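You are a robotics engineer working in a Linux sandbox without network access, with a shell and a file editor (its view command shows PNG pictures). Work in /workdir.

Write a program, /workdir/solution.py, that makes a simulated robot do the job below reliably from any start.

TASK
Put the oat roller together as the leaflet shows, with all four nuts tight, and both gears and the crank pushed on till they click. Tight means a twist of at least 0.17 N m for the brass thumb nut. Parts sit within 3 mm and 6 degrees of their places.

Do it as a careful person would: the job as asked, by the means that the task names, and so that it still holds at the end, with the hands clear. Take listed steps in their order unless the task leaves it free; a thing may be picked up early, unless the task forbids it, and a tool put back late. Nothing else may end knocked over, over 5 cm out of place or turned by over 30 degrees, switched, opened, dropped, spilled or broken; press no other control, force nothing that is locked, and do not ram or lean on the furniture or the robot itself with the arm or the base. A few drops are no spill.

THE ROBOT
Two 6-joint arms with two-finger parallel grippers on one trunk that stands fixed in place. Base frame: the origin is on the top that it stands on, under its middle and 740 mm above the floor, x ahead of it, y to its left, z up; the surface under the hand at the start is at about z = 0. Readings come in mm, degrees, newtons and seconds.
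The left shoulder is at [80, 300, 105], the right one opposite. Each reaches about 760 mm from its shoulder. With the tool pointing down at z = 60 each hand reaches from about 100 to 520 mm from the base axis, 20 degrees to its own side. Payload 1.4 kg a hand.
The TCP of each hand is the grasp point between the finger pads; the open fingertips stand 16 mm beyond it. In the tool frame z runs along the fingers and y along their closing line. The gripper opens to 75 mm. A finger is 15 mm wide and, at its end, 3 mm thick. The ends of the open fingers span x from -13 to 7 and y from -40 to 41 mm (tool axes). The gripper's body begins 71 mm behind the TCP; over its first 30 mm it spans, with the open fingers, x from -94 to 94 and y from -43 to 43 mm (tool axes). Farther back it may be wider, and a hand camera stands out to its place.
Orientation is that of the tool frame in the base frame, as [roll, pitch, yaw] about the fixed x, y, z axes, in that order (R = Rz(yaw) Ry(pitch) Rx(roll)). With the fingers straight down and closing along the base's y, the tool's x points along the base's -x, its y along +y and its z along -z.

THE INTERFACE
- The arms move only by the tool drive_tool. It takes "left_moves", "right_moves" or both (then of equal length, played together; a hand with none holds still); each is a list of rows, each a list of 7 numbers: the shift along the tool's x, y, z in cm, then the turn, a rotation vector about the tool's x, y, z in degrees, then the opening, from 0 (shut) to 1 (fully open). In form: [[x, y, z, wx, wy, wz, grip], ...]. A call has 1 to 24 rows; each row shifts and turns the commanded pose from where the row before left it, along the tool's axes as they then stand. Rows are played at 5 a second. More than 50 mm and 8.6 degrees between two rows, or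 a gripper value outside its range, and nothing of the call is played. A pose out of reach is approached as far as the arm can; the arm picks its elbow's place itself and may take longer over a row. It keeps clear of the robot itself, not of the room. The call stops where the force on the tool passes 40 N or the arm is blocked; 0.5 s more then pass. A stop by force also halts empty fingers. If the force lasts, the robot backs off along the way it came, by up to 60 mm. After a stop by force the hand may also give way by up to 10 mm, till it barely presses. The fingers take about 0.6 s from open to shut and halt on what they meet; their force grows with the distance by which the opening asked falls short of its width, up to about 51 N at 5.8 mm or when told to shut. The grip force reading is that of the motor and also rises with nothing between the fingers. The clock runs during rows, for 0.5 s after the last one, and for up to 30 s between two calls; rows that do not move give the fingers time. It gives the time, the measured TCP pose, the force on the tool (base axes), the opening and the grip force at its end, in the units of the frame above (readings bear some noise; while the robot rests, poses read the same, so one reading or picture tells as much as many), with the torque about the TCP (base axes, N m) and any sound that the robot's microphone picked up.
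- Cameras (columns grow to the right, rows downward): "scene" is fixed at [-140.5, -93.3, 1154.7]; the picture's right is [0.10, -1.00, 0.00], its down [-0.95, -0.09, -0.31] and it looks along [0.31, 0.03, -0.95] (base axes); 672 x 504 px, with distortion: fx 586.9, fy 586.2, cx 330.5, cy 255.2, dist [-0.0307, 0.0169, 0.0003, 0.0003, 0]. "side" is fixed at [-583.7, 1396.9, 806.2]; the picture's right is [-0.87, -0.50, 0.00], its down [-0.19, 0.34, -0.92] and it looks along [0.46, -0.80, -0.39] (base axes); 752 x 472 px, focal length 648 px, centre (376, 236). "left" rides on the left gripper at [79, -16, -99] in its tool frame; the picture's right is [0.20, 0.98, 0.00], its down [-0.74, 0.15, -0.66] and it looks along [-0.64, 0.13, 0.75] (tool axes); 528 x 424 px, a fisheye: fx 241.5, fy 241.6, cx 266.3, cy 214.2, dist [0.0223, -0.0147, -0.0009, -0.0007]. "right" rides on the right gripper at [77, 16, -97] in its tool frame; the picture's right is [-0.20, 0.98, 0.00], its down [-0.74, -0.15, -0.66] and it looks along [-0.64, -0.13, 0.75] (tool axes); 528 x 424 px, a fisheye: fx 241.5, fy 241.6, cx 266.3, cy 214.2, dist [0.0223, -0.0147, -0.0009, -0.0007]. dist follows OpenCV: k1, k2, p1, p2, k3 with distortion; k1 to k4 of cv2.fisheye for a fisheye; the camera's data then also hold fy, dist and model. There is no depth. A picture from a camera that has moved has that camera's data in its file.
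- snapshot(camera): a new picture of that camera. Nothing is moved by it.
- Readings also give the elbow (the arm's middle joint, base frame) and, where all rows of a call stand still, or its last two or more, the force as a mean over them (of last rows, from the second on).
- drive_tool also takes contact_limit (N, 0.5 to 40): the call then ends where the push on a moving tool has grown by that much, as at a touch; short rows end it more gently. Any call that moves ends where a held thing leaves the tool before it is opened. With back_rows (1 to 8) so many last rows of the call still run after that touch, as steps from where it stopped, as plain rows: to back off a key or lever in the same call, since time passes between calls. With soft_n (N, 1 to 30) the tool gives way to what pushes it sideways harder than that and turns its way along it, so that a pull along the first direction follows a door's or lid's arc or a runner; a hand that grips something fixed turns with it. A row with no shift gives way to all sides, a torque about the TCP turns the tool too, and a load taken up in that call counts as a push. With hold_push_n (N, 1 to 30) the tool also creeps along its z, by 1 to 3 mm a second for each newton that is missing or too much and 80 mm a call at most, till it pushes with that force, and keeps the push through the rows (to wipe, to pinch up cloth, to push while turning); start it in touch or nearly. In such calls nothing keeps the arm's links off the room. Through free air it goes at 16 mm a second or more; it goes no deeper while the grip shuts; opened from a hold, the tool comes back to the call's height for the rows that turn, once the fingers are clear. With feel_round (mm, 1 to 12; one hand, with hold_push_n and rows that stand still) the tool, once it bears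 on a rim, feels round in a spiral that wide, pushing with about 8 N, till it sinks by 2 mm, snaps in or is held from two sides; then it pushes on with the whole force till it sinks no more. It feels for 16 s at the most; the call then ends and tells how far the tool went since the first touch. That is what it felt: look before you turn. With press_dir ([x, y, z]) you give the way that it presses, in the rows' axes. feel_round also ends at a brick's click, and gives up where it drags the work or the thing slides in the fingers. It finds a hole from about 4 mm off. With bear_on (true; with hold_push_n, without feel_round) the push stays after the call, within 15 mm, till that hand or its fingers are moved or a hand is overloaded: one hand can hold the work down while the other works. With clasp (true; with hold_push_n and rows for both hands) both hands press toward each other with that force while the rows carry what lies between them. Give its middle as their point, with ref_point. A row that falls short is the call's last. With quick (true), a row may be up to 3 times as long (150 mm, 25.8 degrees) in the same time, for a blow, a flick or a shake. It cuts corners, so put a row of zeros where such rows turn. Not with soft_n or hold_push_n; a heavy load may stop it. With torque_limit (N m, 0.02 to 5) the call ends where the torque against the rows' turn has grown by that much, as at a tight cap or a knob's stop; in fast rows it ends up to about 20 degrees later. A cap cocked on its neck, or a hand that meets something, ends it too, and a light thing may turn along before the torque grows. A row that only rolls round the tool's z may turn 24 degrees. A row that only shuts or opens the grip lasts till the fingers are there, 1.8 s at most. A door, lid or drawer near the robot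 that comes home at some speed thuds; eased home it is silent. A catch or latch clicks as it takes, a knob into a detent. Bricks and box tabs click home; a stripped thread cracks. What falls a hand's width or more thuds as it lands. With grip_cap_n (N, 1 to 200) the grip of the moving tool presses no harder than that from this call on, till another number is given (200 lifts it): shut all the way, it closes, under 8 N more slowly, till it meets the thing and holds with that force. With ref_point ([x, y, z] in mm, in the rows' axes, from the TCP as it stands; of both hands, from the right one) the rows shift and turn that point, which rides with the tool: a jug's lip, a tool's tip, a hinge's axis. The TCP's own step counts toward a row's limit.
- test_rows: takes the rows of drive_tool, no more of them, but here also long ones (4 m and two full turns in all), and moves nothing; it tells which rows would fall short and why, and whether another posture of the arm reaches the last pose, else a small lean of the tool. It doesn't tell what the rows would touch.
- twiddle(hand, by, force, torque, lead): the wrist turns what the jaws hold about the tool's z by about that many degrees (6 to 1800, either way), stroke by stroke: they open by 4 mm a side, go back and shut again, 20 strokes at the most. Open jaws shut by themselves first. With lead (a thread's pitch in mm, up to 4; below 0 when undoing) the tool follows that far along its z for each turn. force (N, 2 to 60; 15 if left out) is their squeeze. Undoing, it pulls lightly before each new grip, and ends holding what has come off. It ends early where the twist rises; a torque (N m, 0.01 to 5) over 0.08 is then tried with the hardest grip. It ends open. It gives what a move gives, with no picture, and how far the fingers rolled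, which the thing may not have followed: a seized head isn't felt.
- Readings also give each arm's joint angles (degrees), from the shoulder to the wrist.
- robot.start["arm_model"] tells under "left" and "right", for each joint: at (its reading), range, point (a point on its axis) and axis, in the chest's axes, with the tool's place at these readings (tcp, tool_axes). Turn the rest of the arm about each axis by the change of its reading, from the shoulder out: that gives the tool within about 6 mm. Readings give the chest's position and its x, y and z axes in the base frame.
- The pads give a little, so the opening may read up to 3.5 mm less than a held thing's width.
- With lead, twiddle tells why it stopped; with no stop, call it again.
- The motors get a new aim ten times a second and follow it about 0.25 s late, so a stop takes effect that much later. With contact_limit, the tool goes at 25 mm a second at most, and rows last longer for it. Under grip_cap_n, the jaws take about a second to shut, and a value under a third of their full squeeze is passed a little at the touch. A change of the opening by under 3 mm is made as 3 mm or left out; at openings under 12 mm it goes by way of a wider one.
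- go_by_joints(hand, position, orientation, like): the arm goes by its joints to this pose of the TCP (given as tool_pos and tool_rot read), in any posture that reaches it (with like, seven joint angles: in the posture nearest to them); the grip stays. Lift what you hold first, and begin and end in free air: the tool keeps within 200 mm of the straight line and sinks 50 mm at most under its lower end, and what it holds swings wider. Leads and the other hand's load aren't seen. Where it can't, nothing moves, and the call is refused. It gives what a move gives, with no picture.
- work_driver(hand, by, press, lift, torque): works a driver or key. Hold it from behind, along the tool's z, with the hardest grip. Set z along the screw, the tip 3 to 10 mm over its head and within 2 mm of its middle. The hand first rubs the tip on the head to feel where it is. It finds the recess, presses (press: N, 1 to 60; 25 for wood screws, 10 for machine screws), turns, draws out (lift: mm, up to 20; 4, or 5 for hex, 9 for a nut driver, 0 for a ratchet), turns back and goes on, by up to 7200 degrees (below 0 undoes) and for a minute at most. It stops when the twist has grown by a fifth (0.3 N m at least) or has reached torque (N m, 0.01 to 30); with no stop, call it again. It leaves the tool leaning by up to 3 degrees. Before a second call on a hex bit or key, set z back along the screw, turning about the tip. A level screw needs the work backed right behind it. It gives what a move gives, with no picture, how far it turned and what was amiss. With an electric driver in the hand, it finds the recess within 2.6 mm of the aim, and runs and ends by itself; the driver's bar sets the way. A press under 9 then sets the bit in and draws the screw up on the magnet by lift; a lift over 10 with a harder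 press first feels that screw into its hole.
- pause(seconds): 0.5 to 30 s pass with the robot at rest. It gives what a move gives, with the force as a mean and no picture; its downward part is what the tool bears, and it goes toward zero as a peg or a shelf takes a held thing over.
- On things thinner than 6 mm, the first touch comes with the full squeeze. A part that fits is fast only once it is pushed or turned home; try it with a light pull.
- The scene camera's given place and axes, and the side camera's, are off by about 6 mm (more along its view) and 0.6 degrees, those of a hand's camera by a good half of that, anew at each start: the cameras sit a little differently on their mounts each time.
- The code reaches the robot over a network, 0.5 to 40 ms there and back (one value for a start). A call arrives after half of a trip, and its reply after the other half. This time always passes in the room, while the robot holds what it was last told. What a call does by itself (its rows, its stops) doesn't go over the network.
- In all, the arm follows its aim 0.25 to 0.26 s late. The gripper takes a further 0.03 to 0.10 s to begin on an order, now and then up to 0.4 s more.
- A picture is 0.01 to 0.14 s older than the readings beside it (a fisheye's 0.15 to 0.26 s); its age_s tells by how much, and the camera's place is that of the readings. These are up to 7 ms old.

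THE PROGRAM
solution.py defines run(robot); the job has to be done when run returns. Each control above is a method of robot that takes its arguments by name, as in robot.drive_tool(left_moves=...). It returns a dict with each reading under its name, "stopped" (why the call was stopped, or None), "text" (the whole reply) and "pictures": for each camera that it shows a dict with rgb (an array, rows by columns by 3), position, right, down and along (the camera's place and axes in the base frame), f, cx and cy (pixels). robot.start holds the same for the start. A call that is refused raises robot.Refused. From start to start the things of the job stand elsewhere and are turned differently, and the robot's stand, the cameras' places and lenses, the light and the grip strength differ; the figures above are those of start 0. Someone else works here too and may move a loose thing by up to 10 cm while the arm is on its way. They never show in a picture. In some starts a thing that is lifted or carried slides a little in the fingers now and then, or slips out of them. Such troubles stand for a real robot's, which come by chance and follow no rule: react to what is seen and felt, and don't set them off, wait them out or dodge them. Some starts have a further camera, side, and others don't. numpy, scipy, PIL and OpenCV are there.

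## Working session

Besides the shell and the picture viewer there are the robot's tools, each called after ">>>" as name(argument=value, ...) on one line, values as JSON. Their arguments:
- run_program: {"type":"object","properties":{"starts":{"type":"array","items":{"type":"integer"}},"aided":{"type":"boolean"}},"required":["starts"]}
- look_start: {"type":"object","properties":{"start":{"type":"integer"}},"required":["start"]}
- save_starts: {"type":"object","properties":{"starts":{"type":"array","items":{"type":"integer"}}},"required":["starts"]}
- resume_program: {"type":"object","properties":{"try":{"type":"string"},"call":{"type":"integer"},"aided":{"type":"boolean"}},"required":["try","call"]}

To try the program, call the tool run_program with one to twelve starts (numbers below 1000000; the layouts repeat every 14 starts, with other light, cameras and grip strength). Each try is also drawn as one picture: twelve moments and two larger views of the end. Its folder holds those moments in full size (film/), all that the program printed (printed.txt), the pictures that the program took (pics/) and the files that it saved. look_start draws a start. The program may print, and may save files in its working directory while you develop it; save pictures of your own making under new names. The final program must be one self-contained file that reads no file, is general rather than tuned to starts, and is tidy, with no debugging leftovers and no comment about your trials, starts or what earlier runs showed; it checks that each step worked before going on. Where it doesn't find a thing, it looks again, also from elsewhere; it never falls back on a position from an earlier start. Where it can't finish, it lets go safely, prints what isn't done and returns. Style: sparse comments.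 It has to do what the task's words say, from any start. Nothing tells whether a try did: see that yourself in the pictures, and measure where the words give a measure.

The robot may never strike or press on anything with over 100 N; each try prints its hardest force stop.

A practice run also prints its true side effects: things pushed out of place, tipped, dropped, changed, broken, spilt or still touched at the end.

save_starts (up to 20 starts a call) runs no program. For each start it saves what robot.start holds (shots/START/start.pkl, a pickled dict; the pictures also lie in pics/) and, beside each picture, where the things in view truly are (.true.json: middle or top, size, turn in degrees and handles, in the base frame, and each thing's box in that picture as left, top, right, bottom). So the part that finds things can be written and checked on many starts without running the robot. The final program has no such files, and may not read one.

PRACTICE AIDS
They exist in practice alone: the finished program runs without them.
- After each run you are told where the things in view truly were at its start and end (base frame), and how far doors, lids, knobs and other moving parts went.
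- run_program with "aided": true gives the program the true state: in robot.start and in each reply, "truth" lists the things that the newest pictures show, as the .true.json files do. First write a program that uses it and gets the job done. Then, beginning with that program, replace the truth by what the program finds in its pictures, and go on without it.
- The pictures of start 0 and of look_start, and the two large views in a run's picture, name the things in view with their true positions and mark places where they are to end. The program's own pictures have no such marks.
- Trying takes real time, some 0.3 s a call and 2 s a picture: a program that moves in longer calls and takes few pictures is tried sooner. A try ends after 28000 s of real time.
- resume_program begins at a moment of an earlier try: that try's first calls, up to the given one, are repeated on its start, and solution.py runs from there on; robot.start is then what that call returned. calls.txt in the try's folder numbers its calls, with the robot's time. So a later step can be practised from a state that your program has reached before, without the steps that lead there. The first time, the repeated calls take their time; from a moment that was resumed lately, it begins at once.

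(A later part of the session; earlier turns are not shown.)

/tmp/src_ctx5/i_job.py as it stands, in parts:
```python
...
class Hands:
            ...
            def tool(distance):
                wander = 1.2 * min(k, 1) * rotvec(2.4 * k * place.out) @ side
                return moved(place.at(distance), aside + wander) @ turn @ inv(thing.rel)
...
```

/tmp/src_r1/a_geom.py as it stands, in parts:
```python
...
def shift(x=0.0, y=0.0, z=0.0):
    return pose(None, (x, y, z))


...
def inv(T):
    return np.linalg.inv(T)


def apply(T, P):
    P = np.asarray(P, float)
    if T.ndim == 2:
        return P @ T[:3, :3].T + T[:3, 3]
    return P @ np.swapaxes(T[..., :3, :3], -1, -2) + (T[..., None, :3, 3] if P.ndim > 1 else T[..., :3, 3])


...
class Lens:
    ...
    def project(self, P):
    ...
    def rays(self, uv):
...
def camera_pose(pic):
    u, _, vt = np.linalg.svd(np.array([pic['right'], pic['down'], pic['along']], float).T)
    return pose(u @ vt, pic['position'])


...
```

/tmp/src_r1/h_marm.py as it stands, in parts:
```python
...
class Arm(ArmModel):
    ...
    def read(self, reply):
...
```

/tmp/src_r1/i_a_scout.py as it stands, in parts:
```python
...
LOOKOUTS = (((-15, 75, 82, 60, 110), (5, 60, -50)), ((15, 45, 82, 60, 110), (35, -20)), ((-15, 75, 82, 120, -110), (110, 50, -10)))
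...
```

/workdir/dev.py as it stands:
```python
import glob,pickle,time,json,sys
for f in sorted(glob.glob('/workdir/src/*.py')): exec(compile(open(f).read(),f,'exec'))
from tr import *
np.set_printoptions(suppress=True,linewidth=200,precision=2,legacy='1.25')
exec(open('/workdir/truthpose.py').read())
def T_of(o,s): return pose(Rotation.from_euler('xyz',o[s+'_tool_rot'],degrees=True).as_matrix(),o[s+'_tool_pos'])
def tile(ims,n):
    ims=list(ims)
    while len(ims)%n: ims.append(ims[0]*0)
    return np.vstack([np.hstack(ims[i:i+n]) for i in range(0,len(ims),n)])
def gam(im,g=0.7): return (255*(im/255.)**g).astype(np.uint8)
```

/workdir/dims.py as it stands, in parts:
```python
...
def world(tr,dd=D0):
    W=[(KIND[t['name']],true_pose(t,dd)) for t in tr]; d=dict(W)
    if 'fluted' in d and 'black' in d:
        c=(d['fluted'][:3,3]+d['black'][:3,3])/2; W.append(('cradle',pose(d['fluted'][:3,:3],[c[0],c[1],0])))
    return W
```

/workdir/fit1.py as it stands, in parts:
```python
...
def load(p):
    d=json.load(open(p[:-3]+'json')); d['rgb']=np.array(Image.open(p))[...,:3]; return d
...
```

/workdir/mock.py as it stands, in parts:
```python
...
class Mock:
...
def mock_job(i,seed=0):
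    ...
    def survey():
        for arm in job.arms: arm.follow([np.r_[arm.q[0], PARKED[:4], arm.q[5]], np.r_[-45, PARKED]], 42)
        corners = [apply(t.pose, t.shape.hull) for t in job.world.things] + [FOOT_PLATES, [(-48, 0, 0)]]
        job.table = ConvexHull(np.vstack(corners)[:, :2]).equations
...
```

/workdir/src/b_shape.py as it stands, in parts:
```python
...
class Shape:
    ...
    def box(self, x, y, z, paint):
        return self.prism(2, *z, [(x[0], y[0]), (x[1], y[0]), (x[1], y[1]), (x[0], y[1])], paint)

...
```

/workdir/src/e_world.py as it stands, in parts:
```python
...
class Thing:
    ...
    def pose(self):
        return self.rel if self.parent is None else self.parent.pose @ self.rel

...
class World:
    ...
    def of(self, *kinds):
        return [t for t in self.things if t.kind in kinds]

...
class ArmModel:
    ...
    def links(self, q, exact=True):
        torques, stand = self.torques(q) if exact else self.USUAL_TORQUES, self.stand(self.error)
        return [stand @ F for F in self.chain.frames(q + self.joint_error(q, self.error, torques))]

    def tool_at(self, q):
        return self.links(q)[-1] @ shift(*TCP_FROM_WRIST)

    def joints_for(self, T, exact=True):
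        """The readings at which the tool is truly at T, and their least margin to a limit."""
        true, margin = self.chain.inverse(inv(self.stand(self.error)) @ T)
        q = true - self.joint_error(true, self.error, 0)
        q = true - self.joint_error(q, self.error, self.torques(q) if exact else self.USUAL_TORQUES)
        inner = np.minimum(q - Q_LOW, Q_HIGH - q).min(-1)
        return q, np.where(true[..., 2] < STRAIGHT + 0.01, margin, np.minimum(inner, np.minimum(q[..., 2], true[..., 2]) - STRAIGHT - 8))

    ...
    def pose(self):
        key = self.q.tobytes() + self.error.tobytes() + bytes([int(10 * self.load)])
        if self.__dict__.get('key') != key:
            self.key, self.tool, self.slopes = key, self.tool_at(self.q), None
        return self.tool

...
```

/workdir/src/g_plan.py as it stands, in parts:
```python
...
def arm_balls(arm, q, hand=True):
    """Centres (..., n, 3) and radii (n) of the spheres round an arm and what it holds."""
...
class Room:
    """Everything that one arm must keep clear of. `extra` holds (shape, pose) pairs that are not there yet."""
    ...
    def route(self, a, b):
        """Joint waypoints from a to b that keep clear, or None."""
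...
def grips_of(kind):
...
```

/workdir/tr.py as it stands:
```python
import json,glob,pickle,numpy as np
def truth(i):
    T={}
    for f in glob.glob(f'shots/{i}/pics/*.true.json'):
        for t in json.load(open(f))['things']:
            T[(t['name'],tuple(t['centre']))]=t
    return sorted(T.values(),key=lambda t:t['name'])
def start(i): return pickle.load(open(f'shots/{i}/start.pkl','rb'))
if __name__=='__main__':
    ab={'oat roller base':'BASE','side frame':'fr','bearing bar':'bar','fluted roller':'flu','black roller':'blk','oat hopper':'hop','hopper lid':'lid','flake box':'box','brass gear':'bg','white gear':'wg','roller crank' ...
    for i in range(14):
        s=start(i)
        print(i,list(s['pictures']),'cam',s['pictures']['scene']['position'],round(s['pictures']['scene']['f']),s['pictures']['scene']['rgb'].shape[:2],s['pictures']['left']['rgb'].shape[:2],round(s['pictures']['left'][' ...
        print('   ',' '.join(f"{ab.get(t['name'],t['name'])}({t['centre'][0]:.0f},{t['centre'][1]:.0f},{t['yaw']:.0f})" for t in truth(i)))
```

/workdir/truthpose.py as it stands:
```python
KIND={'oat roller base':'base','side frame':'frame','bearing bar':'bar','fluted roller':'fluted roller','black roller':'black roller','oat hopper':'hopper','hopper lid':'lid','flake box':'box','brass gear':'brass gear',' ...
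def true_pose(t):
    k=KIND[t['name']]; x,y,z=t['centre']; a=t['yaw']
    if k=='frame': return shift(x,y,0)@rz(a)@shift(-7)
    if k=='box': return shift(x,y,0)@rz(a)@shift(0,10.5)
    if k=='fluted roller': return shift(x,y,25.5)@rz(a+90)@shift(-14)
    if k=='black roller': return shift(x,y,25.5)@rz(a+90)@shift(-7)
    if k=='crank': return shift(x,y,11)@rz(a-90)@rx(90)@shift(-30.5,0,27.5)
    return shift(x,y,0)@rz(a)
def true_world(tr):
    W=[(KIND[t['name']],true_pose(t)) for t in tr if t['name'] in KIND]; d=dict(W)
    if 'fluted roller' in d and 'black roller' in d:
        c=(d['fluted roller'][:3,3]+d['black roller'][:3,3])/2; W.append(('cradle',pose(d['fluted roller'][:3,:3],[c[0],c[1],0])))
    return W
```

View /tmp/m.png

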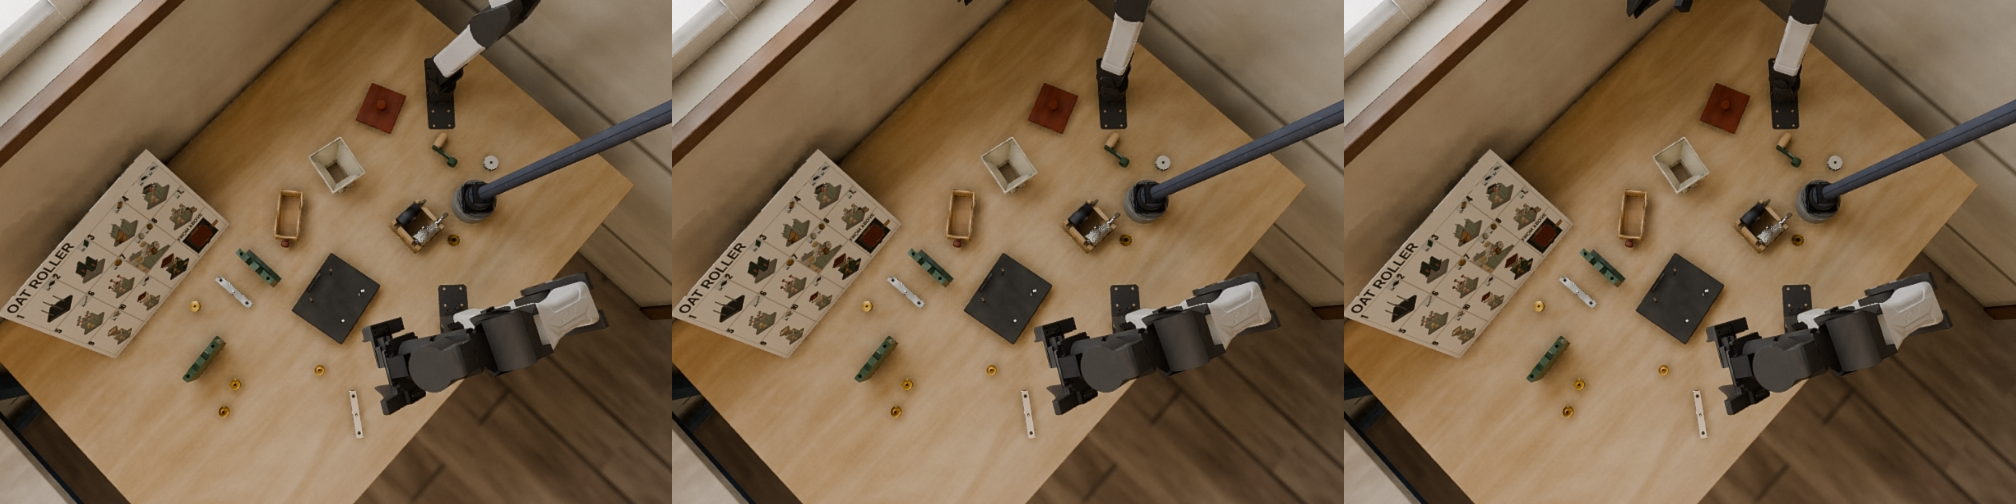

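```bash
cd /workdir; export OMP_NUM_THREADS=1; cat > /tmp/w.py <<'EOF'
exec(open('/workdir/dev.py').read())
import json
LAY=pickle.load(open('/workdir/layouts.pkl','rb'))
ims=[]
for n in (1,15,43):
  for cam in ('scene','side'):
    f='/workdir/shots/%d/pics/000_%s'%(n,cam) if n<28 else '/workdir/runs/022_start43/pics/000_%s'%cam
    try: d=json.load(open(f+'.json')); im=cv2.imread(f+'.png')
    except Exception as e: print(n,cam,e); continue
    d['rgb']=im; L=Lens(d); C=camera_pose(d); T=[T for k,T in LAY[1] if k=='leaflet'][0]
    for x,z,c in ((230,0,(0,255,0)),(152,0,(0,0,255)),(230,300,(255,0,0))):
        P=apply(inv(C)@T,[(x,y,z) for y in range(-1200,1201,10)]); P=P[P[:,2]>100]
        for p in L.project(P): cv2.circle(im,tuple(int(v) for v in p),1,c,-1)
    ims.append(cv2.resize(im,(672,470)))
cv2.imwrite('/tmp/m.png',tile(ims,2 if len(ims)<5 else 3))
EOF
python3 /tmp/w.py
```

```text
(no output)
```

View /tmp/m.png

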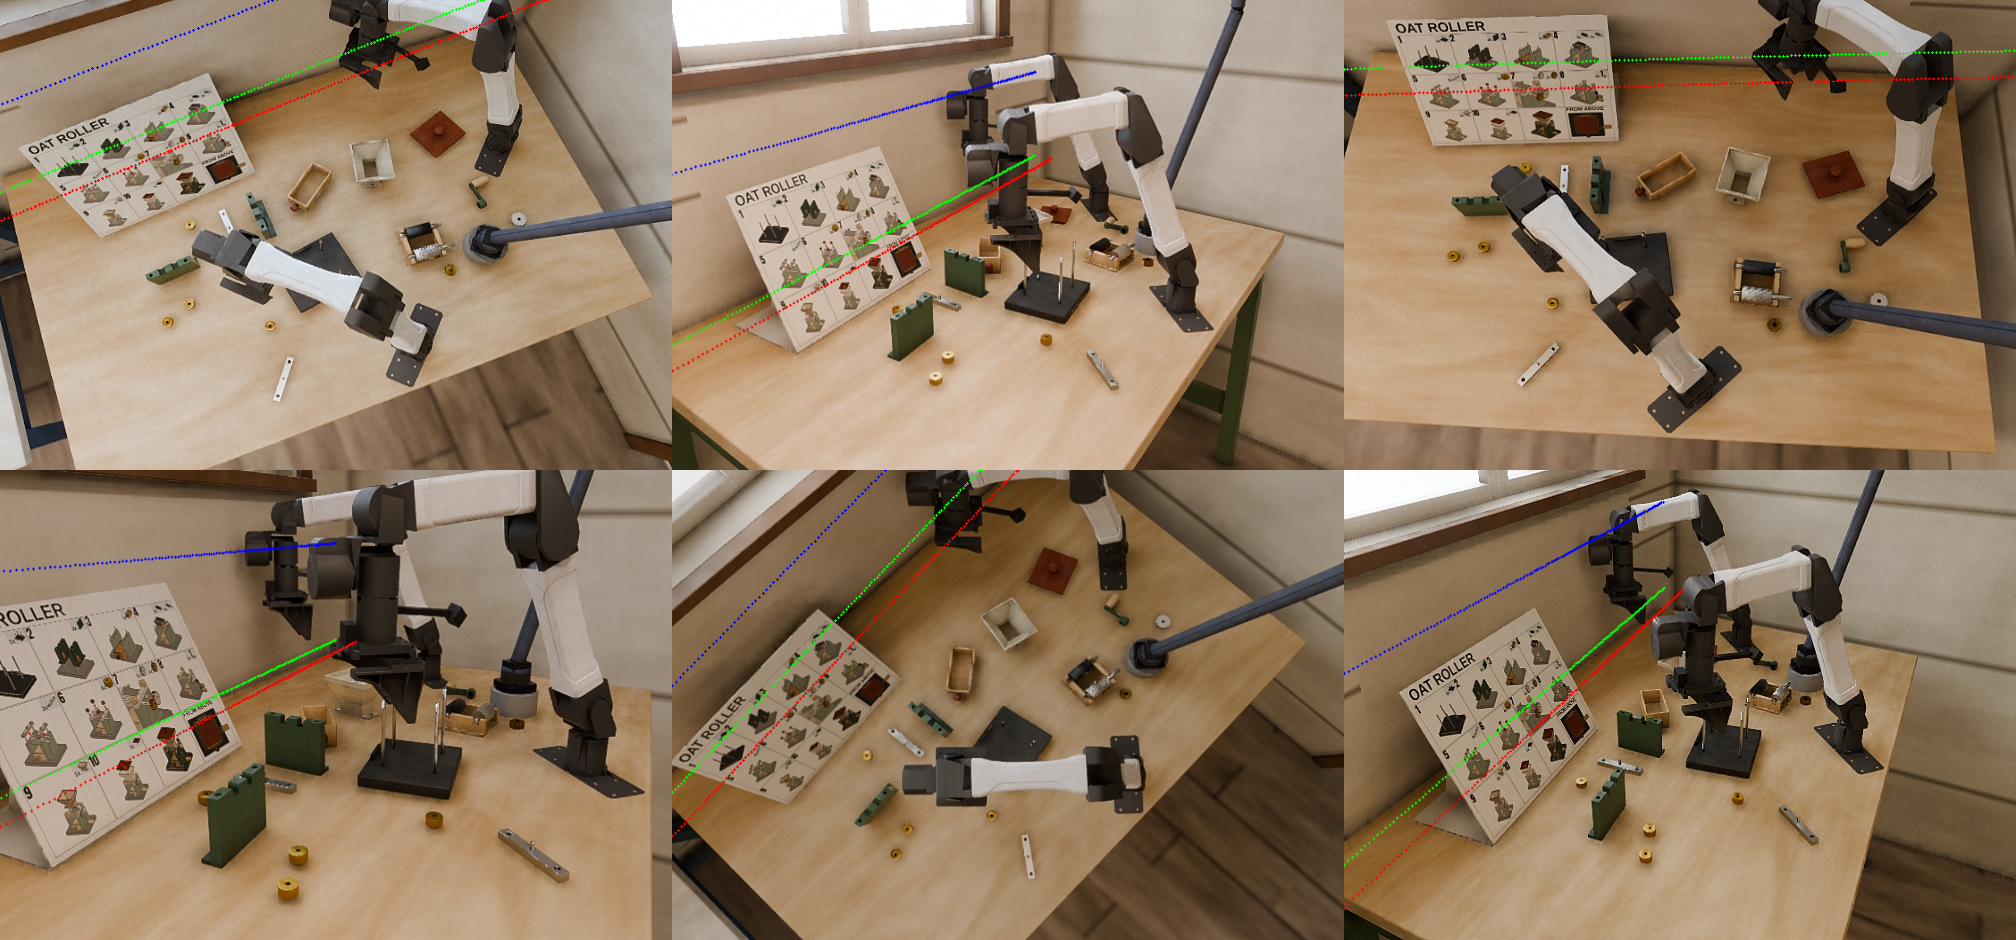

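```bash
cd /workdir; export OMP_NUM_THREADS=1; cat > /tmp/w2.py <<'EOF'
exec(open('/workdir/mock.py').read().split("if __name__")[0])
import json
job=mock_job(1,0); job.survey(); arm=job.arms[1]; box=job.world.of('box')[0]
a=np.r_[-50,LOOKOUTS[0][0]]; arm.q=arm.target=a
g=[g for g in grips_of('box') if np.allclose(g.centre,(-26.8,0,35.5)) and np.linalg.norm((box.pose@g.tool)[:3,2]-[0.06,0.5,-0.87])<0.1 and (box.pose@g.tool)[2,0]<0][0]
b=arm.joints_for(box.pose@g.tool@shift(z=-42))[0]
way=Room(arm).route(a,b); print(way)
Lf=job.world.of('leaflet')[0].pose
d=json.load(open('/workdir/runs/022_start43/pics/027_scene.json')); im=cv2.imread('/workdir/runs/022_start43/pics/027_scene.png'); d['rgb']=im; L=Lens(d); C=camera_pose(d)
for t in np.linspace(0,1,11):
    q=way[0]+t*(way[1]-way[0]); P,r=arm_balls(arm,q); X=apply(inv(Lf),P); k=(X[:,0]+r).argmax(); k2=(X[:13,0]+r[:13]).argmax()
    print(np.round(q),'nearest',k,np.round(X[k]+[r[k],0,0]),'link',k2,np.round(X[k2]+[r[k2],0,0]),'px elbow',np.round(L.project(apply(inv(C),arm.links(q)[2][:3,3]))),'tcp',np.round(L.project(apply(inv(C),arm.tool_at(q)[:3,3]))))
# sill: triangulate with the side picture
def ray(f,uv):
    d=json.load(open(f+'.json')); d['rgb']=cv2.imread(f+'.png'); C=inv(Lf)@camera_pose(d); return C[:3,3],C[:3,:3]@Lens(d).rays(np.array(uv,float))
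for f,uv in (('027_scene',(0,140)),('027_scene',(150,0)),('027_scene',(0,172)),('027_scene',(185,0))):
    o,v=ray('/workdir/runs/022_start43/pics/'+f,uv); print(uv,[np.round((o+v*(z-o[2])/v[2])[0]) for z in (300,350,400,450,500)])
for uv in ((0,140),(0,128),(0,115),(240,22),(240,10)):
    o,v=ray('/workdir/runs/022_start43/pics/000_side',uv); print(uv,[np.round((o+v*(x-o[0])/v[0])[1:]) for x in (130,180,230)])
EOF
python3 /tmp/w2.py; python3 -c "
import cv2,numpy as np
a=cv2.imread('/workdir/runs/022_start43/pics/000_side.png')[:260,:450]; b=cv2.imread('/workdir/runs/022_start43/pics/029_scene.png')[:260,:520]
cv2.imwrite('/tmp/m.png',cv2.resize(np.hstack([a,b]),None,fx=2,fy=2,interpolation=cv2.INTER_CUBIC))"
```

```text
[[-50.   -15.    75.    82.    60.   110.  ]
 [ 31.22  43.48  55.49  60.97  67.21 -46.69]]
[-50. -15.  75.  82.  60. 110.] nearest 143 [ 138. -761.  396.] link 12 [   1. -846.  505.] px elbow [498.  14.] tcp [339. -73.]
[-42.  -9.  73.  80.  61.  94.] nearest 115 [ 151. -733.  386.] link 12 [  40. -825.  497.] px elbow [490.   1.] tcp [322. -54.]
[-34.  -3.  71.  78.  61.  79.] nearest 28 [ 179. -762.  416.] link 12 [  75. -794.  486.] px elbow [479.  -8.] tcp [307. -32.]
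[-26.   3.  69.  76.  62.  63.] nearest 28 [ 195. -686.  408.] link 12 [ 103. -753.  471.] px elbow [466. -13.] tcp [294.  -8.]
[-18.   8.  67.  74.  63.  47.] nearest 28 [ 191. -606.  394.] link 12 [ 123. -704.  453.] px elbow [451. -14.] tcp [284.  18.]
[-9. 14. 65. 71. 64. 32.] nearest 14 [ 189. -615.  426.] link 12 [ 132. -649.  432.] px elbow [435. -10.] tcp [276.  45.]
[-1. 20. 63. 69. 64. 16.] nearest 16 [ 190. -553.  281.] link 12 [ 130. -591.  408.] px elbow [421.  -1.] tcp [271.  73.]
[ 7. 26. 61. 67. 65.  0.] nearest 16 [ 171. -468.  263.] link 12 [ 114. -532.  380.] px elbow [408.  11.] tcp [267. 101.]
[ 15.  32.  59.  65.  66. -15.] nearest 16 [ 128. -385.  242.] link 12 [  86. -475.  350.] px elbow [397.  27.] tcp [267. 131.]
[ 23.  38.  57.  63.  66. -31.] nearest 14 [  75. -365.  304.] link 12 [  46. -423.  318.] px elbow [390.  46.] tcp [270. 161.]
[ 31.  43.  55.  61.  67. -47.] nearest 119 [  22. -321.  144.] link 12 [  -5. -378.  283.] px elbow [387.  67.] tcp [276. 191.]
(0, 140) [359.0, 318.0, 277.0, 237.0, 196.0]
(150, 0) [331.0, 292.0, 253.0, 214.0, 175.0]
(0, 172) [313.0, 275.0, 237.0, 199.0, 161.0]
(185, 0) [275.0, 240.0, 204.0, 168.0, 132.0]
(0, 140) [array([286., 433.]), array([247., 413.]), array([209., 394.])]
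(0, 128) [array([281., 448.]), array([242., 429.]), array([203., 411.])]
(0, 115) [array([276., 464.]), array([236., 447.]), array([197., 429.])]
(240, 22) [array([-326.,  483.]), array([-405.,  467.]), array([-484.,  451.])]
(240, 10) [array([-330.,  506.]), array([-409.,  492.]), array([-489.,  477.])]
```

View /tmp/m.png

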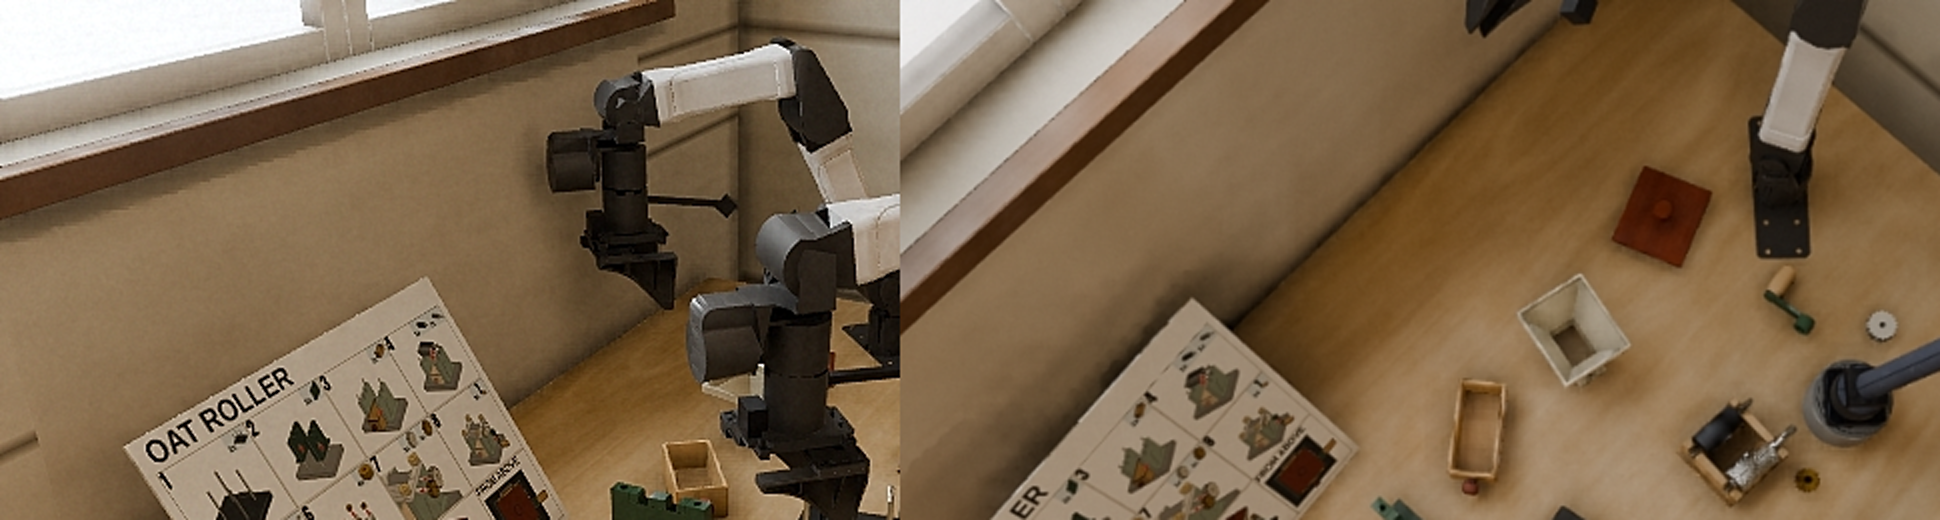

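```bash
cd /workdir; ls; wc -l src/*
```

```text
ba1.pkl
ba1.py
ba2.pkl
ba2.py
ba_lib.py
col.py
dev.py
dims.py
e.py
e_far.py
ed.py
exp_lib.py
fd.py
fing.py
fit1.py
fs.py
kin1.py
kin2.py
kin3.py
layouts.pkl
lg.sh
lib0.py
m1.py
m2.py
m3.py
m4.py
mall.sh
mem.py
mem1.py
mem2.py
mk.sh
mkx.sh
mock.py
mont.py
more
ov.py
ov2.py
pics
plot.py
runs
seatpaths.pkl
shots
solution.py
src
start0
sv.py
t1.py
t2.py
t3.py
t4.py
tr.py
truthpose.py
v
vw.py
   235 src/a_geom.py
   149 src/b_shape.py
    67 src/c_view.py
   132 src/d_parts.py
   442 src/e_world.py
   238 src/g_plan.py
   307 src/h_find.py
   145 src/h_marm.py
   144 src/i_a_scout.py
   310 src/i_job.py
   201 src/j_move.py
   240 src/k_haul.py
   277 src/l_job.py
    94 src/z_dev.py
  2981 total
```

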